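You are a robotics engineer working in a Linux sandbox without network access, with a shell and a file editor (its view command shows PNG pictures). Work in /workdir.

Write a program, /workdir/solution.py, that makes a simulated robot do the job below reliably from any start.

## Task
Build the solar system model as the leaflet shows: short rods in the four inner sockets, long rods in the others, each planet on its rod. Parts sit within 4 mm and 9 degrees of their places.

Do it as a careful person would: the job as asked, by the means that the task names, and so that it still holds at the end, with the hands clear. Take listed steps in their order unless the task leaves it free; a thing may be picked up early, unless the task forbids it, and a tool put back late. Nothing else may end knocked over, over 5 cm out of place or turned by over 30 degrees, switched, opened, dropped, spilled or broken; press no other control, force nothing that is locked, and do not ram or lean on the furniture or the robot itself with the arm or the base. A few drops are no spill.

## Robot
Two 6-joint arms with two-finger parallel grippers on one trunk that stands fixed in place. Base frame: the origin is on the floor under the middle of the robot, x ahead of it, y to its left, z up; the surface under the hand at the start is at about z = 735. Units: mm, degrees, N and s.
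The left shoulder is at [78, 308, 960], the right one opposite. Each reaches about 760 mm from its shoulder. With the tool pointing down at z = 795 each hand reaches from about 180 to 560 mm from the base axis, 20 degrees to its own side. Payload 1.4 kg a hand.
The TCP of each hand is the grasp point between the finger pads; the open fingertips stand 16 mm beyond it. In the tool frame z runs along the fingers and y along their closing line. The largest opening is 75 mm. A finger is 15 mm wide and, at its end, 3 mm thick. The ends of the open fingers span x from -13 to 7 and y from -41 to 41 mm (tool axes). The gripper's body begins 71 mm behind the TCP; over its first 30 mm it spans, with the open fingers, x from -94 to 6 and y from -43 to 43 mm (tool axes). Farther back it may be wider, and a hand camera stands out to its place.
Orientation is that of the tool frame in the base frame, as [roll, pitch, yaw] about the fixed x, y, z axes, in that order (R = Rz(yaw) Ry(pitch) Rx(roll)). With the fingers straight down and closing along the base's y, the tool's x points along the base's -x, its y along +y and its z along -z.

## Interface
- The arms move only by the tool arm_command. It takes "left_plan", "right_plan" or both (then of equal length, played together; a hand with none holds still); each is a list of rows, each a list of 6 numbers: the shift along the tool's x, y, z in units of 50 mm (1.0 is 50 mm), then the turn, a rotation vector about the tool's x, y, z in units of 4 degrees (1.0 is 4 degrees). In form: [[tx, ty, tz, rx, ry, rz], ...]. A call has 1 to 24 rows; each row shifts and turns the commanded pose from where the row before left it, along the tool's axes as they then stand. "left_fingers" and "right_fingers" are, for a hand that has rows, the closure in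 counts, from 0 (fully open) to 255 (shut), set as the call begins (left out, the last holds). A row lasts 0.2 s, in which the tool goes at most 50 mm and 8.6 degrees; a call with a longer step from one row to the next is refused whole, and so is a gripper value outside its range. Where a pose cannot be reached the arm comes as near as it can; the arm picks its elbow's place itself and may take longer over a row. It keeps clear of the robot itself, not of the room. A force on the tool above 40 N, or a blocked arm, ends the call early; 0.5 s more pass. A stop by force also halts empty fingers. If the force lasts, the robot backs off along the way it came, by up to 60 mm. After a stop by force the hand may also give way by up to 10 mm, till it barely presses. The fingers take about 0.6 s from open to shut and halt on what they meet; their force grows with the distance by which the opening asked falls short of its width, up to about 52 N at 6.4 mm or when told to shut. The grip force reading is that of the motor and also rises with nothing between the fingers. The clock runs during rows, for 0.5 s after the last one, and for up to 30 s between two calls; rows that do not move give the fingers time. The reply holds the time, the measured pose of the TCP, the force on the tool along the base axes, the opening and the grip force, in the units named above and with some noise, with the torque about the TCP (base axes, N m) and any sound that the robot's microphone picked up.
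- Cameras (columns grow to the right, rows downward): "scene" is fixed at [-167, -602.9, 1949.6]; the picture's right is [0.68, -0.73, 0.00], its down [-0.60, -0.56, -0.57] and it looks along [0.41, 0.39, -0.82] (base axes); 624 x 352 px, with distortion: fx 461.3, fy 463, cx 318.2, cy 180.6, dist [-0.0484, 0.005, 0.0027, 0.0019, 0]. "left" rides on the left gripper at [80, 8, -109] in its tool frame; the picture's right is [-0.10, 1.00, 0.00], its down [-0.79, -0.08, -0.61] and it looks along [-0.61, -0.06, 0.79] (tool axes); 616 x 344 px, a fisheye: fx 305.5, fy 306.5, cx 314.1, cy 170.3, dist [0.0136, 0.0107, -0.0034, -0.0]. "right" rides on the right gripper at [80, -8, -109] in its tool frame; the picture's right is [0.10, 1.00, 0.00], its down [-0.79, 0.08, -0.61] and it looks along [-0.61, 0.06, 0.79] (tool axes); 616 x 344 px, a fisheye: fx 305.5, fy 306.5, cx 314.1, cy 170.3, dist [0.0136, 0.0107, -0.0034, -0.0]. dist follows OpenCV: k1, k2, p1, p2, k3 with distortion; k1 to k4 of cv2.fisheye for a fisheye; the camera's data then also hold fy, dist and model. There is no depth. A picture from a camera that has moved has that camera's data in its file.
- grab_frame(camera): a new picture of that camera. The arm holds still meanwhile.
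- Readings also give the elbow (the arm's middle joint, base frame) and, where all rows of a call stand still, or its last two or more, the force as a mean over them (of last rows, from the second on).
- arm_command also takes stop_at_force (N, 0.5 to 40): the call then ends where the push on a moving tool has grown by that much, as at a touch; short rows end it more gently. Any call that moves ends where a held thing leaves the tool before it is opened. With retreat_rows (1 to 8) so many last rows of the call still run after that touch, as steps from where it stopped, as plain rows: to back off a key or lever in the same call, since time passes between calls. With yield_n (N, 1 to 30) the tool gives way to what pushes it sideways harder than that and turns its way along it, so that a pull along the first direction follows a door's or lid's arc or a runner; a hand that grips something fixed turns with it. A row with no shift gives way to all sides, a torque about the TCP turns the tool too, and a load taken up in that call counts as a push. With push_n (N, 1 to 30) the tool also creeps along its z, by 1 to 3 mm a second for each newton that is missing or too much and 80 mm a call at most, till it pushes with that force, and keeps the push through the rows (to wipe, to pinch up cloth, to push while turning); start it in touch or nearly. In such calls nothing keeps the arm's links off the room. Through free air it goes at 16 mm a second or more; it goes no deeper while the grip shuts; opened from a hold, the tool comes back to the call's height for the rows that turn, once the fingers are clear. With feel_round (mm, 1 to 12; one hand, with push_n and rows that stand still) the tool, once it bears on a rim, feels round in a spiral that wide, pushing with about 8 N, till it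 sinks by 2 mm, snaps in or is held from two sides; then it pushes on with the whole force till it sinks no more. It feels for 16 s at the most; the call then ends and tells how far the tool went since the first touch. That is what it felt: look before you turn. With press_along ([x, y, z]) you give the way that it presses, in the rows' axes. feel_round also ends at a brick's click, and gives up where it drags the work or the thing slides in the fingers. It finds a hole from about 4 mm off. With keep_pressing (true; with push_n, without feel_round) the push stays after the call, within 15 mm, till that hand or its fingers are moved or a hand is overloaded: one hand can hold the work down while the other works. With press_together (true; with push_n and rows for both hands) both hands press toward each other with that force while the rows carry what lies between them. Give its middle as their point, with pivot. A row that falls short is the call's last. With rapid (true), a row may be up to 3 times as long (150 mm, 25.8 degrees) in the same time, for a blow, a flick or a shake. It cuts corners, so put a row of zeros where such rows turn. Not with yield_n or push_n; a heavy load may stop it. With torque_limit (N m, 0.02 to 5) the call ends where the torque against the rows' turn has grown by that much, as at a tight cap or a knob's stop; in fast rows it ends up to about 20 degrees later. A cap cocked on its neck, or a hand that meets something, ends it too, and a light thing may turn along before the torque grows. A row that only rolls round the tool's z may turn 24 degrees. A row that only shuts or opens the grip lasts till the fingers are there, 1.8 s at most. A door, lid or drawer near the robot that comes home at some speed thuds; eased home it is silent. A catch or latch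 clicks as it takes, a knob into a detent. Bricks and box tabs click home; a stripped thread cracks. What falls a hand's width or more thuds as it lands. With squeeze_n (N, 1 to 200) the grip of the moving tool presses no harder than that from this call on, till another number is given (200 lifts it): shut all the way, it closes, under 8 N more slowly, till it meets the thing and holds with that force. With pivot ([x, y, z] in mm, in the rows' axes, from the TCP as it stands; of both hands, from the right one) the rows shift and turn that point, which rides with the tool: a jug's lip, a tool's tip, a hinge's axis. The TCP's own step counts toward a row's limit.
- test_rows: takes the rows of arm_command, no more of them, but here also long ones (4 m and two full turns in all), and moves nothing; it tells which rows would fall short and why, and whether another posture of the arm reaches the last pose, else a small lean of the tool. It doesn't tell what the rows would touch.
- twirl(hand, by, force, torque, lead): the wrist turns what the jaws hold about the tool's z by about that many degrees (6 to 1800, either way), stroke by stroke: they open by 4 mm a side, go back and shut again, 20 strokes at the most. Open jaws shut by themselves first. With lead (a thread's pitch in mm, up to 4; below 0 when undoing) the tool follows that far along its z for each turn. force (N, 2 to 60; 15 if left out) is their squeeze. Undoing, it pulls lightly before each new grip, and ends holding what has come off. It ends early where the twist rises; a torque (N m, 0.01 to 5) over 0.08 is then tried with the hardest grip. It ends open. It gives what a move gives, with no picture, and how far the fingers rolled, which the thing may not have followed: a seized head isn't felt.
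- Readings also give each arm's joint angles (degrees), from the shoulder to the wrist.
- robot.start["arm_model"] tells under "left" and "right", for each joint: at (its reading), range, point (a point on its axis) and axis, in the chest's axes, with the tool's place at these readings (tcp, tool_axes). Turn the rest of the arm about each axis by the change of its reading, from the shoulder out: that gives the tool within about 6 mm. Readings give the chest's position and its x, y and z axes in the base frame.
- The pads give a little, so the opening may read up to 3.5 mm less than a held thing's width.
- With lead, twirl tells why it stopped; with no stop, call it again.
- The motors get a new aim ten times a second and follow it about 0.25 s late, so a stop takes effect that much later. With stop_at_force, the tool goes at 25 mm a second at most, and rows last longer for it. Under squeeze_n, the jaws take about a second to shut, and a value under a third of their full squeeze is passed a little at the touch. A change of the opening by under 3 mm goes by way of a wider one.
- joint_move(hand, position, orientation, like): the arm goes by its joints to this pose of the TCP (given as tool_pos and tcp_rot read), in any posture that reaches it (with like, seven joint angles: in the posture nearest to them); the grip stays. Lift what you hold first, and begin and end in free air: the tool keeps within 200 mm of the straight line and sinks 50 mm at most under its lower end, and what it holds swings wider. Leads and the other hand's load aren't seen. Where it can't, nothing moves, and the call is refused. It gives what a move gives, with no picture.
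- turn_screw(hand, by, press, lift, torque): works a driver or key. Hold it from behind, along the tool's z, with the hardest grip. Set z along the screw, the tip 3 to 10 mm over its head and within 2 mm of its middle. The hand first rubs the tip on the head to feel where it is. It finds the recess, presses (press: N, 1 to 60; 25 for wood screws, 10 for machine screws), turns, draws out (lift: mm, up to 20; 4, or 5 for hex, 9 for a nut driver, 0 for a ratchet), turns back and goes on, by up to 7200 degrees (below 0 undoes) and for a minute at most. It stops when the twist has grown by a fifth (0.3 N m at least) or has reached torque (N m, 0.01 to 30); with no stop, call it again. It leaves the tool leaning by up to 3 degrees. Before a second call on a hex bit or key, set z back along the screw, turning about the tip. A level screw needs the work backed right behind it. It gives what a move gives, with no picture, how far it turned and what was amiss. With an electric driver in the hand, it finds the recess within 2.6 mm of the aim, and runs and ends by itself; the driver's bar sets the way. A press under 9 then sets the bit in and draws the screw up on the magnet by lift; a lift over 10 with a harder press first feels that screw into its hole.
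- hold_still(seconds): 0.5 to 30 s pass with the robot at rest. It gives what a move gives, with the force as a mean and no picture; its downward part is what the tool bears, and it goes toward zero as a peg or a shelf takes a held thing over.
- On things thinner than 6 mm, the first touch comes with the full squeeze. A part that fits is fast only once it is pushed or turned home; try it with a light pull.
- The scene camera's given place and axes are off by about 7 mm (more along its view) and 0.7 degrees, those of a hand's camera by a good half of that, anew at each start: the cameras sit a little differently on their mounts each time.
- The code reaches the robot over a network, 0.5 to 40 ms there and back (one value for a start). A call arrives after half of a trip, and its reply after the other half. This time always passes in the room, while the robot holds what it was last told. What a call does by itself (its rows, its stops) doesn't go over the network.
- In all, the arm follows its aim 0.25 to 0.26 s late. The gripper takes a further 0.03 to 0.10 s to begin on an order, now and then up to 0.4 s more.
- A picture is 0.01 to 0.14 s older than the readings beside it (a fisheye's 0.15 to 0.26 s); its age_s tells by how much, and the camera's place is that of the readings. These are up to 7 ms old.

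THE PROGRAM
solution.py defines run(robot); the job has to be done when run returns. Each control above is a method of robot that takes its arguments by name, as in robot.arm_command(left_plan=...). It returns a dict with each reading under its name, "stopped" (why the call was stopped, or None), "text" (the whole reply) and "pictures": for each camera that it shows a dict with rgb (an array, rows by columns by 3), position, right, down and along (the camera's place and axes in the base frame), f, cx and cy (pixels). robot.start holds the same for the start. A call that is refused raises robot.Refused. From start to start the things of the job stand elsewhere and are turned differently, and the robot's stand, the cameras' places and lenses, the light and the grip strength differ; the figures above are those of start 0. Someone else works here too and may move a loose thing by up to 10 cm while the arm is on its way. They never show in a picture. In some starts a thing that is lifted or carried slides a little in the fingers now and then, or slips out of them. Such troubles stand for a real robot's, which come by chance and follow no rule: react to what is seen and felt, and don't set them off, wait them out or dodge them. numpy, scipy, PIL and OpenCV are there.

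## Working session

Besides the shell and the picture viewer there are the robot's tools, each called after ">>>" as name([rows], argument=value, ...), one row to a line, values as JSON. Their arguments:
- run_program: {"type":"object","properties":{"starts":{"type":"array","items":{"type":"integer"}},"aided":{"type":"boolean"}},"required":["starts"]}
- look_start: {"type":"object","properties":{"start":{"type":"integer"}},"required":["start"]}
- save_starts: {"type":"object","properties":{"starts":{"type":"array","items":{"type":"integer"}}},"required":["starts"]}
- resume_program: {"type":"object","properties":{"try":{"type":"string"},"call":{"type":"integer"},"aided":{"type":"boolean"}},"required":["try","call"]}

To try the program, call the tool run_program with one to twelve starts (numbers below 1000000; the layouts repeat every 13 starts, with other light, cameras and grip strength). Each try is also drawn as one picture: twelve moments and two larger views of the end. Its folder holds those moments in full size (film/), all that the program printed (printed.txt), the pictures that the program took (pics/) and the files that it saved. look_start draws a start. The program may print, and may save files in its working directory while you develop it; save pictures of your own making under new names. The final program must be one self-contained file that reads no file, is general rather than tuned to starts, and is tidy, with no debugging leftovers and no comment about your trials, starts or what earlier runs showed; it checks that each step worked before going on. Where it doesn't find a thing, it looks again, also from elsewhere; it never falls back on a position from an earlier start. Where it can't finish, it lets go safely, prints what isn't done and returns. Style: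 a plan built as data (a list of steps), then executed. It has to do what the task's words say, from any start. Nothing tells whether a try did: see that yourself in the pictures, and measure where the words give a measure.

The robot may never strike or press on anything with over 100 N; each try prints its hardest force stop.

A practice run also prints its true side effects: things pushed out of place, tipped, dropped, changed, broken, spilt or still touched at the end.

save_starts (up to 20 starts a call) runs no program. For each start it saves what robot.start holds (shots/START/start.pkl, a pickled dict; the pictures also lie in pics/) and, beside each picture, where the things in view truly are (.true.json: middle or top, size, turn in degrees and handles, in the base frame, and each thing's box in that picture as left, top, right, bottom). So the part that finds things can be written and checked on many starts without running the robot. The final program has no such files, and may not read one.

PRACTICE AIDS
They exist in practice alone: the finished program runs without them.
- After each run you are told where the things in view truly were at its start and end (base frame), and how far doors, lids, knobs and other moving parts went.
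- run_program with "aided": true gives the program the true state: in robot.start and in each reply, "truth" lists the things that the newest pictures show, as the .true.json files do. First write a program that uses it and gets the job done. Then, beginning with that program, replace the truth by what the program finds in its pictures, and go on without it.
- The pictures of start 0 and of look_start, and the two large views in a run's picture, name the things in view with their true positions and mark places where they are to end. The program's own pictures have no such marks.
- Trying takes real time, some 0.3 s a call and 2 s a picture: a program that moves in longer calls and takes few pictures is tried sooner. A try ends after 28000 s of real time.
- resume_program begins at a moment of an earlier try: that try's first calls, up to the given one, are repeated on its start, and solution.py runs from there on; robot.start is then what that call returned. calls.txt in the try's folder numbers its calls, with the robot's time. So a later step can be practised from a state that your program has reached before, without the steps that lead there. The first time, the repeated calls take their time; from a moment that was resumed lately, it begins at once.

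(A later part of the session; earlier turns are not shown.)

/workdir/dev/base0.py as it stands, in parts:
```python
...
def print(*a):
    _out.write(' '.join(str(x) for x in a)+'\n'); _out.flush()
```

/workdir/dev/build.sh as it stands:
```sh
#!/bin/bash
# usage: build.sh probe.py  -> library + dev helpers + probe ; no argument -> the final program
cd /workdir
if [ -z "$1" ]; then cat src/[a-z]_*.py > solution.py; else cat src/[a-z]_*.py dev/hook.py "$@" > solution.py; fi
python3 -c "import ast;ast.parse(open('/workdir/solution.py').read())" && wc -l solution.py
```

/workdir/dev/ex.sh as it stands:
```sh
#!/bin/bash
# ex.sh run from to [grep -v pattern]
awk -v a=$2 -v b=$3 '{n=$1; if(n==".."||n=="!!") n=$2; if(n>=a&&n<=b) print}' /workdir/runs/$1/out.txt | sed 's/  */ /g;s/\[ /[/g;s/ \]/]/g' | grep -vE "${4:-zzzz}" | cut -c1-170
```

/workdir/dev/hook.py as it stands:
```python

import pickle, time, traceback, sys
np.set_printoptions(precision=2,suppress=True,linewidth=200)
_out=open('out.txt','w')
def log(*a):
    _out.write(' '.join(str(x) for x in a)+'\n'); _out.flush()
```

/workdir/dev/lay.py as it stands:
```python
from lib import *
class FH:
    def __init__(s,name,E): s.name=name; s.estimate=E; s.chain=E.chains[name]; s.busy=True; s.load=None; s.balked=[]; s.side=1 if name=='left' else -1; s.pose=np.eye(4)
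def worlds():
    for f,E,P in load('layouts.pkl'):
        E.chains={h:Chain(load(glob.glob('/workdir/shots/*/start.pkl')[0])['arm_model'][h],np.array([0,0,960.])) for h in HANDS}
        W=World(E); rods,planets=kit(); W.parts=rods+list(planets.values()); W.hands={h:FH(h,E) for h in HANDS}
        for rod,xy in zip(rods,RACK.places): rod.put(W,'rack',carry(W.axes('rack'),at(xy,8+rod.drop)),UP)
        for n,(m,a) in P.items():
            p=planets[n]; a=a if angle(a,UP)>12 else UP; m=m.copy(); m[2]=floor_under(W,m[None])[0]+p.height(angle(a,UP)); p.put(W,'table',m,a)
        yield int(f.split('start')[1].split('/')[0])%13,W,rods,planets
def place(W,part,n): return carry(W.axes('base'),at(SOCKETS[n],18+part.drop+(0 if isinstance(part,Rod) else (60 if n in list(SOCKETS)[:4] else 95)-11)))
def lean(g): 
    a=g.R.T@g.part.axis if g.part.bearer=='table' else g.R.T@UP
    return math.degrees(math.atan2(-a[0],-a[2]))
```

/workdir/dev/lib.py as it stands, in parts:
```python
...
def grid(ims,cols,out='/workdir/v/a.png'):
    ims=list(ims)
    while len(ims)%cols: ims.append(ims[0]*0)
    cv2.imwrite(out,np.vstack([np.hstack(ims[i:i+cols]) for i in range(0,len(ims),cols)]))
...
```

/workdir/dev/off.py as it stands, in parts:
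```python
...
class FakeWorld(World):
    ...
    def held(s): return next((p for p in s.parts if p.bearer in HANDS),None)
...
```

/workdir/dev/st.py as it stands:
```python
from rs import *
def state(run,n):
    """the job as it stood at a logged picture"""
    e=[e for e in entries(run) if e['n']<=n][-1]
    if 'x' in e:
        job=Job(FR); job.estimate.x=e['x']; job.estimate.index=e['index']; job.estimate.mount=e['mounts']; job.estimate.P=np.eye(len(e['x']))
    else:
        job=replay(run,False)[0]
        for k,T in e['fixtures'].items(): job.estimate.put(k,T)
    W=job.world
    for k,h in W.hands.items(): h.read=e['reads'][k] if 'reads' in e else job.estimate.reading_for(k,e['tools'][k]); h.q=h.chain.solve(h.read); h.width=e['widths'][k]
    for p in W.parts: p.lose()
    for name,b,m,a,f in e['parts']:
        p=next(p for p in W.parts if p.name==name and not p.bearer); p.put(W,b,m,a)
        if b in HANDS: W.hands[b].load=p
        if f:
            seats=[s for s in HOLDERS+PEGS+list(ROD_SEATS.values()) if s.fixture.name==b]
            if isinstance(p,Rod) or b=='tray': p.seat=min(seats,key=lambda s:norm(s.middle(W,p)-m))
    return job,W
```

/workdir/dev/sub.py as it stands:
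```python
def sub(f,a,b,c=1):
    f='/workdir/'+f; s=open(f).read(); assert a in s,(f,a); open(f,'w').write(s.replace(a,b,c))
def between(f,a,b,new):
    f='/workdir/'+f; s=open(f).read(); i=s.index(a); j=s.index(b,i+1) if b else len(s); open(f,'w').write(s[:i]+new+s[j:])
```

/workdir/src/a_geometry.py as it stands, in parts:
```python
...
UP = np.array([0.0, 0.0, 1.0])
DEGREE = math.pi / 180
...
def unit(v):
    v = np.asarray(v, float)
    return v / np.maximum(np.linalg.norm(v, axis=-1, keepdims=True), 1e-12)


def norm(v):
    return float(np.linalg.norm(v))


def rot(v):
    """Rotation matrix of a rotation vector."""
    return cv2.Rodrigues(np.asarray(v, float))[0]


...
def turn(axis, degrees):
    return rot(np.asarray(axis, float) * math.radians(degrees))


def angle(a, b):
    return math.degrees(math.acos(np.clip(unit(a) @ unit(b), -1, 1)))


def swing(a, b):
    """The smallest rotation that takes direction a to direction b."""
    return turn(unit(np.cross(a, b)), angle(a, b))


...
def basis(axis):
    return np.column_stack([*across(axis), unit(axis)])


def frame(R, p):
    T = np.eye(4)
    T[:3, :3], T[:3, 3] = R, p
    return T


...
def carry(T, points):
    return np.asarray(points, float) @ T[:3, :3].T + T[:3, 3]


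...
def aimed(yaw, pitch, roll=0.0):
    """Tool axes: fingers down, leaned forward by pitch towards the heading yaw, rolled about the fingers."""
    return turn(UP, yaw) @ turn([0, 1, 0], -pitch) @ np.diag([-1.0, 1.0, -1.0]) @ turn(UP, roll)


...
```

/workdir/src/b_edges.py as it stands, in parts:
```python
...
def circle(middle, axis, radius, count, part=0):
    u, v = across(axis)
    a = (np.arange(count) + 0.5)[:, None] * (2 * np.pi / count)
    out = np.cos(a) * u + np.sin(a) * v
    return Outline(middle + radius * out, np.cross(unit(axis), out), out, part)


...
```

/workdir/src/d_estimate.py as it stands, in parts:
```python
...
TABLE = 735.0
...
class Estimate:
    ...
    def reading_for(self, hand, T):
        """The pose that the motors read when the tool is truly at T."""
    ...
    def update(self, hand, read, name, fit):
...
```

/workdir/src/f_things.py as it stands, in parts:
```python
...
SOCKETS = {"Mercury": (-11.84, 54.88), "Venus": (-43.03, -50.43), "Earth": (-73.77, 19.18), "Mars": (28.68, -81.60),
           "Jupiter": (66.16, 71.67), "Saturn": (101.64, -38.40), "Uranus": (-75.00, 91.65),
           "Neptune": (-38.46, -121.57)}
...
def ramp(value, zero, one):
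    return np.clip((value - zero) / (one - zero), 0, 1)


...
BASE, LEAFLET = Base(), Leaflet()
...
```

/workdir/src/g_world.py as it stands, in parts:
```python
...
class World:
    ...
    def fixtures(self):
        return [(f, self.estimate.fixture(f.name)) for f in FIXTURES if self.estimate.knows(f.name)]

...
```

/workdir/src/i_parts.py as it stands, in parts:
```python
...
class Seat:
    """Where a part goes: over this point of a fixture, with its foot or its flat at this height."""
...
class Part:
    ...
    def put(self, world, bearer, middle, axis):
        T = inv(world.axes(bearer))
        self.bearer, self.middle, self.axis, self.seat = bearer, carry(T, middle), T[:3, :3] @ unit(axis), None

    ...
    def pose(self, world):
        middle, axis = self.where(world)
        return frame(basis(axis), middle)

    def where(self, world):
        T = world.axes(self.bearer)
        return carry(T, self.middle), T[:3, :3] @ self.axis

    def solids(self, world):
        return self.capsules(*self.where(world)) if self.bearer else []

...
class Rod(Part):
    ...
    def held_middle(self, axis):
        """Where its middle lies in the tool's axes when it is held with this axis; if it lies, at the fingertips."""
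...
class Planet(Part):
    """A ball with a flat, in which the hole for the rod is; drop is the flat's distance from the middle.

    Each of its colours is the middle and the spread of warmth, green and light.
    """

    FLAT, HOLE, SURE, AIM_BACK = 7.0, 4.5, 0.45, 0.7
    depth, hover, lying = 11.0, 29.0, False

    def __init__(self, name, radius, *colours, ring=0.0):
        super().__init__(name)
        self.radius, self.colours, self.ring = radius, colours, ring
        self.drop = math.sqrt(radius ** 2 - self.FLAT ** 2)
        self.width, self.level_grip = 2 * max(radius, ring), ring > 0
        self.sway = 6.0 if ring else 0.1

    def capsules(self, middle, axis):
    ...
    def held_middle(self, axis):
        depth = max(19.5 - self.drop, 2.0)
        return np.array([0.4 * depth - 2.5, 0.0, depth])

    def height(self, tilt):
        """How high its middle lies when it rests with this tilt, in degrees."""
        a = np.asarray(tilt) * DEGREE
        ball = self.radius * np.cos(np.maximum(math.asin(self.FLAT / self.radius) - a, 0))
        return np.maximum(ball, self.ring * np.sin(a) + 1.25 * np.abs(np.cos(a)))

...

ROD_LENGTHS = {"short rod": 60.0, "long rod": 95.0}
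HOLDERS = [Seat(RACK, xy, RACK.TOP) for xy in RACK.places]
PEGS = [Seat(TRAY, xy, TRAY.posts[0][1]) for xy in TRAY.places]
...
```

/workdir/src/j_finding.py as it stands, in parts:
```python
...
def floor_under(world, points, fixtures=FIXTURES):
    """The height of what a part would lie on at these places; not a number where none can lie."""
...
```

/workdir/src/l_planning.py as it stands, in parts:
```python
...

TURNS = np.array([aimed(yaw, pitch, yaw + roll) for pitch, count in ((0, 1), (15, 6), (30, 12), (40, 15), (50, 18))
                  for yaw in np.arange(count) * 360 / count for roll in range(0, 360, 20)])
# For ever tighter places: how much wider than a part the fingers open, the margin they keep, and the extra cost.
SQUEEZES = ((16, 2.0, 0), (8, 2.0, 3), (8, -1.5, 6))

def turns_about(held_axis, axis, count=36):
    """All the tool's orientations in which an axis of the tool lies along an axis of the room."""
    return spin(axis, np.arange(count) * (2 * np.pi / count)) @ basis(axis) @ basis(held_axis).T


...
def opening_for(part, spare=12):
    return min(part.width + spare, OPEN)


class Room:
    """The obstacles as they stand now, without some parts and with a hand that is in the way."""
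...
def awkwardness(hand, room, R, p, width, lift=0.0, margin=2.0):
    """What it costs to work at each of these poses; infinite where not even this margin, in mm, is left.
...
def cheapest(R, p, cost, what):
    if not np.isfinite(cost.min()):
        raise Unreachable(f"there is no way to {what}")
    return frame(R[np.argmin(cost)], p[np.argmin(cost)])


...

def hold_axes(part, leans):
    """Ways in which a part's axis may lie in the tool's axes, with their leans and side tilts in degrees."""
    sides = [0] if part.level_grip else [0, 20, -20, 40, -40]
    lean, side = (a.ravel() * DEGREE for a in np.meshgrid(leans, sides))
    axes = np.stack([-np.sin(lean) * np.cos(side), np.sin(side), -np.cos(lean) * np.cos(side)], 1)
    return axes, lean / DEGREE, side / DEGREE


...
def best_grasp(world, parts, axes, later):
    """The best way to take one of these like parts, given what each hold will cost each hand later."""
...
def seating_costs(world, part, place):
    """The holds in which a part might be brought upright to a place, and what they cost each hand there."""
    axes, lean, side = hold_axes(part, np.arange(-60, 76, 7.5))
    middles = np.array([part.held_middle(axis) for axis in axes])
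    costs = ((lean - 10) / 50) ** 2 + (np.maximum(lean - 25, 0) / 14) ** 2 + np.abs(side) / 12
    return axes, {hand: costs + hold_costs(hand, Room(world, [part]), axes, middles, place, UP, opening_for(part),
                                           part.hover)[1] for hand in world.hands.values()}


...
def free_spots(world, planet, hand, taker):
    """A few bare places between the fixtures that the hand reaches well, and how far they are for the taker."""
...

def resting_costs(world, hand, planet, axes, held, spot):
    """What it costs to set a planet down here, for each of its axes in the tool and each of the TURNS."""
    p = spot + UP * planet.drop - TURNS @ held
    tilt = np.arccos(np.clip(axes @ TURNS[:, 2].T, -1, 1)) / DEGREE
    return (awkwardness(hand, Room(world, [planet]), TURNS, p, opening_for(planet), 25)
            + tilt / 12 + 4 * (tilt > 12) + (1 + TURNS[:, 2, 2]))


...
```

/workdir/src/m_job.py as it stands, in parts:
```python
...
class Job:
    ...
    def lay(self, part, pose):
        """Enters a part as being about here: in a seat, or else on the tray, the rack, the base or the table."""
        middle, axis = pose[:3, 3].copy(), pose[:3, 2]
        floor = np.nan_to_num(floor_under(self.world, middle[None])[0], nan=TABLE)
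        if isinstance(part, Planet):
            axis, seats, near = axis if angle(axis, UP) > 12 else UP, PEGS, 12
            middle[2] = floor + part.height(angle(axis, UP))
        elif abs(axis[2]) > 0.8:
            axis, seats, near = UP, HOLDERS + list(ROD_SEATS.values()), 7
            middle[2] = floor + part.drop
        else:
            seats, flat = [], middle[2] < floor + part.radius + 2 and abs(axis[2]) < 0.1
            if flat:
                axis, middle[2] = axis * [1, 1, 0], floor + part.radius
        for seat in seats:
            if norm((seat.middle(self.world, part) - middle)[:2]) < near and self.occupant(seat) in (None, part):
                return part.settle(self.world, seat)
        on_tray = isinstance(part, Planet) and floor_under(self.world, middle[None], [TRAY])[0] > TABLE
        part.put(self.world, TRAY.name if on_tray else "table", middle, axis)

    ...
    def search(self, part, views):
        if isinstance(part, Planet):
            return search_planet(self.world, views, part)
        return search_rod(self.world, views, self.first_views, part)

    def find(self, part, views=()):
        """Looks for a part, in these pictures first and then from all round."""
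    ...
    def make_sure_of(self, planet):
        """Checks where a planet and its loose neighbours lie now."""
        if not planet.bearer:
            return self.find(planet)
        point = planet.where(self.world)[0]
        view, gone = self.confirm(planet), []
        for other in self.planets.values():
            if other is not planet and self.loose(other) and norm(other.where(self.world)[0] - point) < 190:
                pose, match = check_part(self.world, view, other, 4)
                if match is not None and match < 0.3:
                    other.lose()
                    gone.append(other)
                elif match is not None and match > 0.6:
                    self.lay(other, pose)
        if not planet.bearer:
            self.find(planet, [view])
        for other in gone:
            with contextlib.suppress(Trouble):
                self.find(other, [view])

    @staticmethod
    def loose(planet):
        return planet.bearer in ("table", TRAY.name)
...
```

```bash
cd /workdir/dev; grep -h "SURVEYED" ../runs/02[2567]_start{58,71,84,97}/out.txt 2>/dev/null | grep -o "'Neptune.*"; cat > x1.py <<'E'
from st import *
import time
def freedom(W,pl,spot):
    p=spot+UP*pl.drop-TURNS@pl.held_middle(UP); room=Room(W,[pl])
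    c=np.array([awkwardness(h,room,TURNS,p,opening_for(pl),25) for h in W.hands.values()])
    return (1-ramp(c,1,6)).mean(1)
ims=[]
for run,n,name in (('027_start92',294,'Mars'),('027_start97',445,'Neptune')):
    job,W=state(run,n); pl=job.planets[name]
    for h in W.hands.values():
        for t in W.hands.values():
            print(run,h.name,t.name,*[f'{s[:2]} {c:.1f} {freedom(W,pl,s)} |' for s,c in free_spots(W,pl,h,t)])
    im=np.full((560,1000,3),255,'uint8'); f=lambda p:(int(500-p[1]),int(720-p[0]))
    for fx,T in W.fixtures(): cv2.polylines(im,[cv2.convexHull(np.int32([f(p) for p in carry(T,fx.footprint)]))],True,(0,0,0))
    for a,b,r in W.solids(): cv2.circle(im,f(a),int(r),(160,160,160),-1)
    t=time.time()
    for x in range(220,680,45):
        for y in range(-450,451,45):
            s=np.array([[x,y,0.]]); s[:,2]=floor_under(W,s)
            if not s[0,2]<TABLE+9: continue
            d=freedom(W,pl,s[0]); cv2.putText(im,f'{d.max()*100:.0f}',(f(s[0])[0]-8,f(s[0])[1]+4),0,.4,(255,0,0) if d[0]>d[1] else (0,0,255))
    print(time.time()-t); ims.append(im)
grid(ims,1)
E
python3 x1.py
```

```text
'Neptune': [590.0, -298.0, 752.0]}
'Neptune': [589.0, -298.0, 752.0]}
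'Neptune': [590.0, -297.0, 752.0]}
'Neptune': [591.0, -297.0, 752.0]}
027_start92 left left [340.  50.] 0.0 [0.02 0.02] | [370. 280.] 0.0 [0.03 0.  ] | [340. -10.] 0.1 [0.02 0.03] | [400. -30.] 0.9 [0.02 0.03] | [450. 370.] 1.0 [0.02 0.  ] | [460. -50.] 2.4 [0.01 0.03] |
027_start92 left right [340.   0.] 0.1 [0.02 0.03] | [340.  60.] 0.6 [0.02 0.02] | [390. -40.] 0.2 [0.02 0.03] | [450. -50.] 0.8 [0.01 0.03] | [510. -40.] 2.0 [0.   0.01] | [370. 270.] 7.3 [0.03 0.  ] |
027_start92 right left [340.   0.] 0.1 [0.02 0.03] | [340.  60.] 0.0 [0.02 0.02] | [390. -40.] 0.9 [0.02 0.03] | [450. -50.] 2.2 [0.01 0.03] | [510. -40.] 3.4 [0.   0.01] | [370. 270.] 0.0 [0.03 0.  ] |
027_start92 right right [330. -40.] 0.0 [0.02 0.03] | [390. -40.] 0.2 [0.02 0.03] | [340.  20.] 0.2 [0.02 0.03] | [450. -50.] 0.8 [0.01 0.03] | [ 480. -160.] 0.9 [0.   0.03] | [510. -40.] 2.0 [0.   0.01] |
13.754338026046753
027_start97 left left [480. 160.] 0.4 [0.01 0.  ] | [510. 260.] 0.5 [0.03 0.  ] | [530. 200.] 1.0 [0.02 0.  ] | [520. 110.] 1.4 [0.01 0.  ] | [230. 160.] 0.1 [0. 0.] | [ 240. -110.] 0.5 [0.   0.01] |
027_start97 left right [ 260. -130.] 0.0 [0.   0.01] | [ 410. -150.] 0.0 [0.   0.02] | [220. 150.] 1.0 [0. 0.] | [ 470. -120.] 0.5 [0.   0.01] | [ 320. -150.] 0.8 [0.   0.01] | [520. -70.] 1.8 [0. 0.] |
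027_start97 right left [ 260. -130.] 0.9 [0.   0.01] | [ 410. -150.] 3.6 [0.   0.02] | [220. 150.] 0.0 [0. 0.] | [ 470. -120.] 4.3 [0.   0.01] | [ 320. -150.] 2.7 [0.   0.01] | [520. -70.] 4.4 [0. 0.] |
027_start97 right right [ 410. -150.] 0.0 [0.   0.02] | [ 470. -150.] 0.3 [0.   0.02] | [ 270. -150.] 0.0 [0.   0.02] | [ 530. -270.] 0.8 [0.   0.02] | [ 420. -270.] 0.6 [0.   0.04] | [ 340. -270.] 0.6 [0.   0.04] |
10.06649136543274
```

View /workdir/v/a.png

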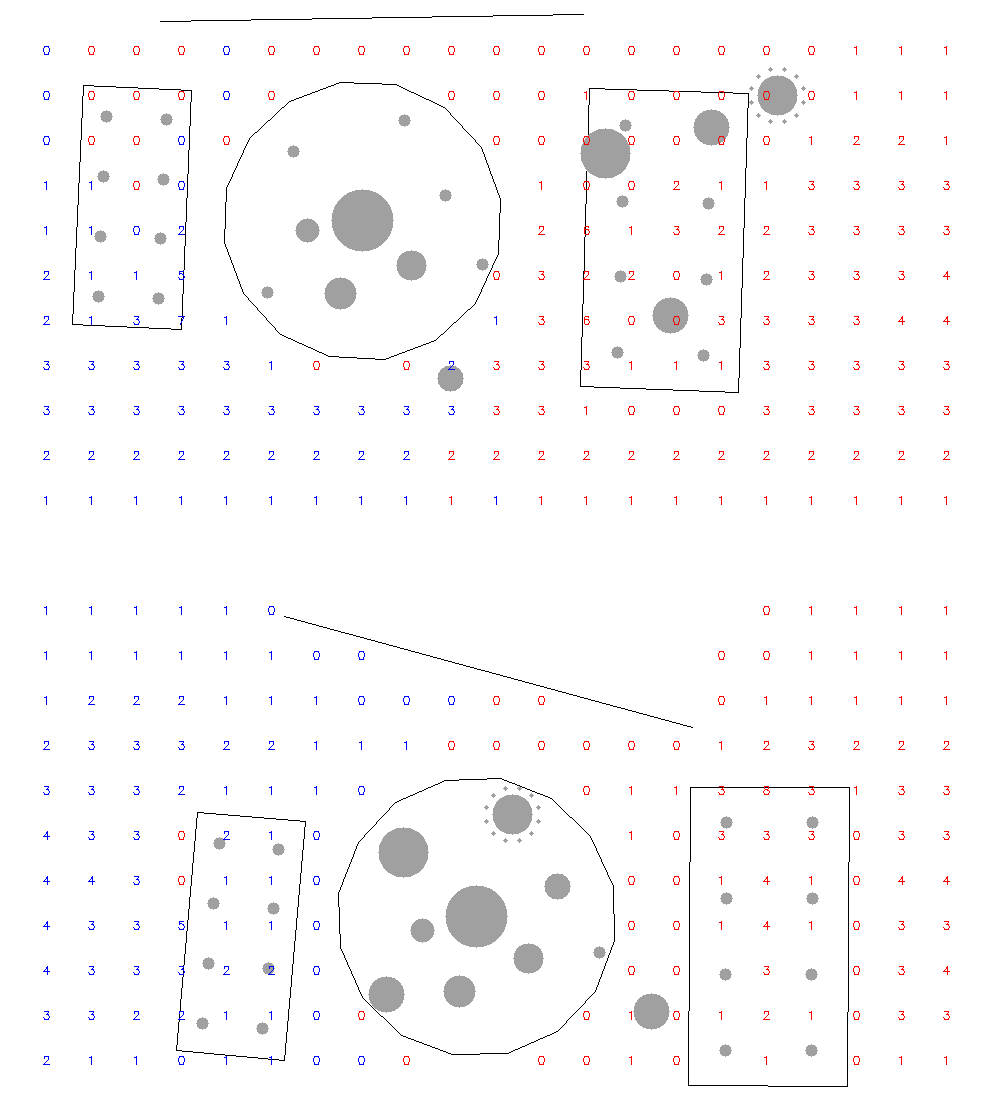

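```bash
cd /workdir/dev; cat > x2.py <<'E'
import glob,re,numpy as np
R={'Mercury':12,'Venus':15.5,'Earth':16,'Mars':13.5,'Jupiter':25,'Saturn':20,'Uranus':18.5,'Neptune':18}
out=[]
for f in sorted(glob.glob('/workdir/runs/02[2-7]_start*/out.txt')):
    st=0
    for l in open(f):
        if 'SETDOWN' in l: name=l.split()[-1]; st=1; tt=None; off=None
        m=re.search(r'release at \[(.*?)\] tilt (\d+)',l)
        if m and st==1: p0=np.array(m[1].split(),float); t0=int(m[2]); st=2
        m=re.search(r'check (\w+) 3 .*true .* tilt (\d+)',l)
        if m and st==2 and m[1]==name: tt=int(m[2])
        m=re.search(r'PICK (\w+) .*\[(.*?)\]',l)
        if m and st==2: d=np.linalg.norm((np.array(m[2].split(),float)-p0)[:2]); out.append([name,t0,tt,d,None]); st=3
        m=re.search(r'INSPECT (\d+)',l)
        if m and st==3: out[-1][4]=int(m[1]); st=0
for n in R:
    print(n,f'edge {np.degrees(np.arcsin(7/R[n])):.0f}:',' '.join(f'{t0}>{tt}({np.degrees(d/R[n]):.0f},{off})' for m,t0,tt,d,off in sorted(out,key=lambda o:o[1]) if m==n and t0>4))
    print('    upright: roll est',sorted(round(np.degrees(d/R[n])) for m,t0,tt,d,off in out if m==n and t0<=4))
E
python3 x2.py
```

```text
Mercury edge 36: 
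    upright: roll est [0, 0, 0, 5]
Venus edge 27: 13>0(17,13) 15>0(12,15) 18>0(12,18) 19>0(19,16) 23>0(26,26)
    upright: roll est [4, 4, 5, 5, 12, 13]
Earth edge 26: 10>0(7,None) 10>0(10,None) 11>0(7,None) 16>0(25,15) 22>0(29,21) 25>60(39,41) 28>59(41,39) 41>59(23,21) 43>49(5,6) 47>60(23,14) 66>61(5,2) 87>88(16,4) 87>88(11,6) 88>88(18,3) 88>88(20,2) 107>110(21,10)
    upright: roll est [0, 4, 4, 4, 5, 5, 7, 7]
Mars edge 31: 6>0(8,None) 9>0(4,None) 14>0(9,14) 41>39(4,3) 45>67(28,24) 54>67(13,12) 58>67(21,15) 61>67(8,7) 71>155(107,154) 100>155(86,73) 102>112(27,16) 117>112(13,4) 123>155(46,34) 131>134(34,27) 132>134(19,16) 132>155(36,25) 134>134(9,6)
    upright: roll est [4, 9]
Jupiter edge 16: 9>0(6,None) 12>0(11,None) 17>25(8,6) 21>41(18,22) 22>25(9,2) 29>47(17,17) 30>25(5,9) 33>41(13,11) 65>65(19,6) 74>82(28,11) 76>82(27,8) 95>106(11,12) 116>106(34,11)
    upright: roll est [0, 2, 2, 2, 3, 3, 3, 3, 3, 3, 3, 3, 3, 5, 5, 5, 5, 5, 5, 5, 5, 5, 5, 7, 7, 9, 15, 140]
Saturn edge 20: 
    upright: roll est [0, 0, 3, 3, 3, 3, 3, 4, 6]
Uranus edge 22: 16>0(17,17) 18>0(14,19) 19>0(19,20) 20>0(25,21) 34>55(25,21)
    upright: roll est [0, 0, 0, 0, 3, 3, 3, 3, 3, 3, 3, 4, 4, 4, 4, 7]
Neptune edge 23: 5>None(10,None) 6>None(7,None) 9>None(5,None) 9>None(5,None) 19>None(24,17) 25>None(7,9) 26>None(30,30) 30>None(0,5) 32>None(14,18) 32>None(3,3) 40>None(7,10) 41>None(23,18) 47>None(6,17) 47>None(14,9) 48>None(3,4) 52>None(9,4) 52>None(6,8) 60>None(3,1) 84>None(10,3) 84>None(6,5) 101>None(23,12) 111>109(32,9) 113>None(7,5) 114>None(14,2) 115>None(23,4) 115>None(23,6)
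    upright: roll est [3, 3, 5, 10, 13]
```

```bash
cd /workdir; cp -r src src_bak4; cat dev/sub.py; cat > /tmp/e.py <<'E'
import sys; sys.path.insert(0,'/workdir/dev')
from sub import *
f='src/l_planning.py'
between(f,'TURNS = np.array(','# For ever tighter','''# The tool's orientations with a level closing line, and directions all round.
TURNS = np.array([aimed(yaw, pitch) for yaw in range(0, 360, 10) for pitch in np.arange(-45, 61, 7.5)])
AXES = np.array([turn(UP, around) @ turn([0, 1, 0], tilt) @ UP
                 for tilt in np.arange(0, 181, 7.5) for around in range(0, 360, 10)])
''')
sub(f,'''def turns_about(''','''def tilts_of(axes):
    return np.arccos(np.clip(axes[..., 2], -1, 1)) / DEGREE


def nearest_axis(axes):
    """The indices of the nearest of the AXES."""
    around = np.arctan2(axes[..., 1], axes[..., 0]) / DEGREE
    return np.round(tilts_of(axes) / 7.5).astype(int) * 36 + np.round(around / 10).astype(int) % 36


def turns_about(''')
s=open('/workdir/'+f).read()
s=s[:s.index('def resting_costs')]+'''class Rests:
    """Free places for a planet, and the cost of having it stand upright for the taker in the end.

    Near the table a hand can tip a ball only about its closing line, so that may take several moves. For each of
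    the AXES, lying holds that cost at each place, and held holds it in each hand.
    """

    MOVE = 3.0

    def __init__(self, world, planet, taker):
        spots = {tuple(spot): cost for hand in world.hands.values()
                 for spot, cost in free_spots(world, planet, hand, taker)}
        self.spots, tilts, room, ways = np.array(list(spots)), tilts_of(AXES), Room(world, [planet]), []
        self.lying = [np.where(tilts < planet.steady - 4, cost, 15) + tilts / 12 for cost in spots.values()]
        for hand, (spot, lying) in itertools.product(world.hands.values(), zip(self.spots, self.lying)):
            p = spot + UP * planet.drop - TURNS @ planet.held_middle(UP)
            costs = awkwardness(hand, room, TURNS, p, opening_for(planet), 25) + 1 + TURNS[:, 2, 2]
            R = TURNS[costs < 12]
            ways.append((hand, lying, costs[costs < 12, None], nearest_axis(AXES @ R.transpose(0, 2, 1)),
                         nearest_axis(AXES @ R)))
        askew = np.where(planet.level_grip & (np.abs(AXES[:, 1]) > 0.1), np.inf, 0)
        self.held = {hand: np.full(len(AXES), np.inf) for hand in world.hands.values()}
        for _ in range(4):
            for hand, lying, costs, in_room, _ in ways:
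                self.held[hand] = np.minimum(self.held[hand], (costs + lying[in_room]).min(0, initial=np.inf))
            for hand, lying, costs, _, in_tool in ways:
                onward = (costs + (self.held[hand] + askew)[in_tool]).min(0, initial=np.inf)
                np.minimum(lying, self.MOVE + tilts / 30 + onward, out=lying)


def plan_shift(world, planet, taker):
    """The best way to take a planet in order to set it down more upright, and nearer to the taker."""
    axes, _, side = hold_axes(planet, np.arange(-180, 180, 7.5), 80)
    return best_grasp(world, [planet], axes, {hand: costs[nearest_axis(axes)] + np.abs(side) / 60
                                              for hand, costs in Rests(world, planet, taker).held.items()})


def plan_rest(world, hand, taker):
    """The tool's pose that sets its planet down upright, or else so that this comes easiest afterwards."""
    planet, rests = hand.load, Rests(world, hand.load, taker)
    righted = [swing(R @ planet.axis, UP) @ R for R in TURNS[tilts_of(TURNS @ planet.axis) < 30]]
    R = np.array([*TURNS, *righted])
    axes = R @ planet.axis
    p = (rests.spots.reshape(-1, 1, 3) + UP * planet.height(tilts_of(axes))[:, None] - R @ planet.middle).reshape(-1, 3)
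    onward = np.ravel([lying[nearest_axis(axes)] + 1 + R[:, 2, 2] for lying in rests.lying])
    R = np.tile(R, (len(rests.spots), 1, 1))
    return cheapest(R, p, onward + awkwardness(hand, Room(world), R, p, opening_for(planet), 25, 0.5),
                    f"set {planet.name} down")
'''
open('/workdir/'+f,'w').write(s)
sub(f,'''def hold_axes(part, leans):''','''def hold_axes(part, leans, widest):''')
sub(f,'''    sides = [0] if part.level_grip else [0, 20, -20, 40, -40]
''','''    sides = [0] if part.level_grip else np.arange(-widest, widest + 1, 20)
''')
sub(f,'hold_axes(part, np.arange(-60, 76, 7.5))','hold_axes(part, np.arange(-60, 76, 7.5), 40)')
sub(f,'if not np.isfinite(cost.min()):','if not np.isfinite(cost).any():')
f='src/i_parts.py'
sub(f,'''    Each of its colours is the middle and the spread of warmth, green and light.
''','''    Each of its colours is the middle and the spread of warmth, green and light. Up to the tilt steady, in degrees,
    it falls back on its flat.
''')
sub(f,'''        self.sway = 6.0 if ring else 0.1
''','''        self.sway, self.steady = 6.0 if ring else 0.1, math.asin(self.FLAT / radius) / DEGREE - 2
''')
sub('src/m_job.py','axis if angle(axis, UP) > 12 else UP, PEGS','axis if angle(axis, UP) > part.steady else UP, PEGS')
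E
python3 /tmp/e.py
cat > dev/x3.py <<'E'
"""simulated re-orientations: x3.py SRC"""
import sys,glob,time
SRC=sys.argv[1]
from lay import *
import lib
for f in sorted(glob.glob(f'/workdir/{SRC}/[a-y]_*.py')): exec(compile(open(f).read(),f,'exec'),lib.__dict__)
import lay; lay.__dict__.update({k:v for k,v in lib.__dict__.items() if not k.startswith('__')}); globals().update({k:v for k,v in lib.__dict__.items() if not k.startswith('__')})
N=list(SOCKETS); tot=[]
for k,W,rods,planets in worlds():
    rng=np.random.default_rng(k); chosen=[N[i] for i in rng.choice([0,1,2,3,4,6,7],2,replace=False)]
    for n,kind in [(n,'short rod') for n in N[:4]]+[(n,'') for n in N[:4]]+[(n,'long rod') for n in N[4:]]+[(n,'') for n in N[4:]]:
        part=next(r for r in rods if r.name==kind and r.bearer=='rack') if kind else planets[n]
        pl=place(W,part,n)
        if not kind and n in chosen:
            t0=time.time(); rng=np.random.default_rng(k*10+N.index(n))
            axes,later=seating_costs(W,part,pl); taker=min(later,key=lambda h:later[h].min())
            a=turn(UP,rng.uniform(0,360))@turn([0,1,0],rng.uniform(35,170))@UP; m=part.where(W)[0]; m[2]=floor_under(W,m[None])[0]+part.radius; part.put(W,'table',m,a); s=f'{k} {n} {angle(a,UP):.0f}'; edge=math.degrees(math.asin(7/part.radius))
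            for mv in range(1,10):
                g=plan_shift(W,part,taker)
                if not g.hand: s+=' NOGRASP'; mv=9; break
                h=g.hand; h.pose=g.pose(W); m,a=part.where(W); a=rot(rng.normal(size=3)*DEGREE*7)@a; part.put(W,h.name,m,a); h.load=part
                try: h.pose=plan_rest(W,h,taker)
                except Unreachable: s+=' NOREST'; mv=9; h.load=None; break
                m,a=part.where(W); h.load=None; t=angle(a,UP); s+=f' |{h.name[0]} {g.cost:.1f} ({m[0]:.0f},{m[1]:.0f}) {t:.0f}'
                if t<edge-3: break
                a=turn(unit(np.cross(UP,a)),rng.uniform(0,18))@a; part.put(W,'table',m,a)
            tot.append(mv); print(s,f'{(time.time()-t0)/mv:.1f}s',flush=True)
        part.put(W,'base',pl,UP)
print('moves',np.mean(tot),sorted(tot))
E
cd dev; (python3 x3.py src_bak4 > /tmp/old.txt 2>&1 &); timeout 570 python3 x3.py src > /tmp/new.txt 2>&1; cut -c1-200 /tmp/new.txt; tail -1 /tmp/old.txt
```

```text
def sub(f,a,b,c=1):
    f='/workdir/'+f; s=open(f).read(); assert a in s,(f,a); open(f,'w').write(s.replace(a,b,c))
def between(f,a,b,new):
    f='/workdir/'+f; s=open(f).read(); i=s.index(a); j=s.index(b,i+1) if b else len(s); open(f,'w').write(s[:i]+new+s[j:])
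0 Jupiter 104 |r 8.1 (310,60) 83 |l 2.8 (310,60) 22 |r 0.4 (370,-240) 0 4.0s
0 Uranus 81 |r 7.9 (370,-240) 64 |r 0.8 (310,-240) 0 6.5s
1 Earth 163 |l 10.4 (370,280) 75 |r 1.2 (340,40) 3 5.4s
1 Mars 150 |r 11.7 (340,0) 87 |l 5.7 (340,50) 18 6.5s
2 Venus 117 |r 12.5 (290,-80) 77 |r 8.8 (350,-70) 40 |l 1.2 (320,220) 17 4.0s
2 Uranus 67 |l 3.2 (310,-90) 30 |l 1.4 (310,-30) 11 3.3s
3 Mercury 93 |l 3.3 (300,60) 22 6.5s
3 Jupiter 153 |r 11.2 (360,-170) 119 |r 6.2 (310,0) 54 |r 1.8 (310,270) 6 4.5s
4 Jupiter 70 |r 6.7 (400,-260) 56 |r 1.3 (350,140) 4 2.7s
4 Neptune 137 |r 10.0 (410,-260) 84 |r 2.0 (330,-140) 12 4.7s
5 Jupiter 105 |r 6.3 (520,100) 9 4.2s
5 Uranus 37 |r 2.3 (240,-150) 9 5.0s
6 Earth 136 |r 13.4 (400,-150) 86 |r 8.1 (310,-150) 32 |l 0.9 (220,160) 9 3.8s
6 Mars 169 |r 27.9 (340,-270) 112 |r 7.8 (440,-150) 48 |r 2.8 (440,-150) 22 4.1s
7 Jupiter 105 |r 6.6 (260,-80) 55 |l 0.3 (260,190) 2 3.3s
7 Uranus 168 |r 10.5 (310,-220) 98 |l 5.8 (310,210) 17 3.5s
8 Earth 150 |r 9.0 (390,-220) 68 |r 3.1 (390,-220) 16 3.4s
8 Jupiter 157 |r 8.1 (310,-220) 57 |l 0.5 (260,220) 0 3.1s
9 Earth 45 |r 6.2 (320,-220) 32 |r 1.7 (240,-40) 5 3.7s
9 Neptune 93 |r 3.0 (390,-220) 18 3.7s
10 Jupiter 128 |r 7.5 (280,-170) 58 |r 1.2 (260,110) 0 2.6s
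10 Neptune 99 |r 5.1 (290,-170) 18 3.8s
11 Mercury 104 |r 8.1 (300,-120) 49 |r 1.8 (320,150) 11 3.8s
11 Neptune 56 |r 8.5 (360,-270) 57 |r 1.7 (310,-90) 11 2.9s
12 Venus 75 |r 1.6 (240,-90) 11 3.4s
12 Mars 42 |r 0.9 (240,-80) 11 3.8s
moves 1.9230769230769231 [1, 1, 1, 1, 1, 1, 1, 2, 2, 2, 2, 2, 2, 2, 2, 2, 2, 2, 2, 2, 2, 3, 3, 3, 3, 3]
moves 2.1153846153846154 [1, 1, 1, 1, 1, 1, 1, 1, 2, 2, 2, 2, 2, 2, 2, 2, 2, 2, 3, 3, 3, 3, 3, 3, 4, 5]
```

```bash
cd /workdir; cat > /tmp/e.py <<'E'
import sys; sys.path.insert(0,'/workdir/dev')
from sub import *
f='src/m_job.py'
sub(f,'''        point = planet.where(self.world)[0]
        view, gone''','''        point, axis = planet.where(self.world)
        view, gone''')
sub(f,'''            self.find(planet, [view])
        for other in gone:
''','''            self.find(planet, [view])
        middle = planet.where(self.world)[0]
        if angle(axis, UP) > planet.steady and not planet.ring and 0.5 * planet.radius < norm(middle - point) < 45:
            rolled = rot(np.cross(UP, middle - point) / planet.radius)
            self.lay(planet, frame(basis(rolled @ axis), middle))
        for other in gone:
''')
E
python3 /tmp/e.py; cd dev; cat > x4.py <<'E'
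from st import *
for run,n,name in (('027_start92',294,'Mars'),('027_start92',323,'Mars'),('027_start92',409,'Mars'),('027_start97',445,'Neptune'),('027_start97',477,'Neptune'),('027_start97',592,'Neptune')):
    job,W=state(run,n); part=job.planets[name]; rod=60 if name=='Mars' else 95
    seat=Seat(BASE,SOCKETS[name],18+rod-11)
    axes,later=seating_costs(W,part,seat.middle(W,part)); taker=min(later,key=lambda h:later[h].min())
    s=f'{run} {n} {angle(part.where(W)[1],UP):.0f}'
    for mv in range(6):
        g=plan_shift(W,part,taker); h=g.hand; h.read=job.estimate.reading_for(h.name,g.pose(W)); part.put(W,h.name,*part.where(W)); h.load=part
        h.read=job.estimate.reading_for(h.name,plan_rest(W,h,taker)); m,a=part.where(W); h.load=None; job.lay(part,frame(basis(a),m))
        s+=f' |{h.name[0]} {g.cost:.1f} ({m[0]:.0f},{m[1]:.0f}) {angle(a,UP):.0f}'
        if angle(a,UP)<part.steady: break
    print(s,'final grasp',round(best_grasp(W,[part],axes,later).cost,1))
E
python3 x4.py; for r in 025_start71 026_start84; do awk '/===== Neptune on/,/END/' ../runs/$r/out.txt | grep -cE "INSPECT"; done; ./ex.sh 027_start97 390 412 "travel|press from" | cut -c1-150
```

```text
027_start92 294 132 |l 9.3 (370,270) 62 |l 1.9 (340,60) 7 final grasp 1.2
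027_start92 323 100 |l 8.0 (370,270) 48 |r 0.7 (340,50) 0 final grasp 1.2
027_start92 409 44 |r 2.1 (340,50) 7 final grasp 1.2
027_start97 445 40 |l 4.5 (220,150) 7 final grasp 1.6
027_start97 477 24 |l 4.0 (220,150) 15 final grasp 1.6
027_start97 592 60 |l 10.6 (320,-150) 62 |r 2.9 (410,-150) 0 final grasp 0.6
2
2
 391 698 check Uranus 1.5 0.93 moved [-0. -0.6 -0.] tilt 0 
 391 698 SEAT True
 391 698 ===== Neptune on its rod
 394 709 check Neptune 6 0.89 moved [-1.2 -2.3 -1.7] tilt 0 
 394 709 check Neptune 3 0.89 moved [-0. 0. -1.7] tilt 0 
 394 709 PICK Neptune right cost 1.4 open 52.0 pitch 15 [588. -297. 752.] table
 396 715 check Neptune 5 1.07 moved [-0.1 0.8 -0.9] tilt 0 
 398 719 closed in [-0.5 1.7 0.5]
 404 728 watch [-1.6 -0. 3.8] [0.26 0. -0.97] w 34.3 fit 42/44 m0.87 [0.3 0.1 -0.2] 
 410 738 press ended 10.1 miss [-1.6 0.2 10.1] steps [[4.5, 4.1], [4.1, 0.5]] F [0.6 -0.9 5.3]
 412 741 watch [-1.6 -0. 3.8] [0.26 0. -0.97] w 34.3 fit 43/44 m0.84 [0.2 0.1 -0.2] 
```

```bash
cd /workdir; dev/build.sh dev/spy.py; awk 'length>120{print FILENAME": "FNR}' src/*
```

```text
2494 solution.py
```

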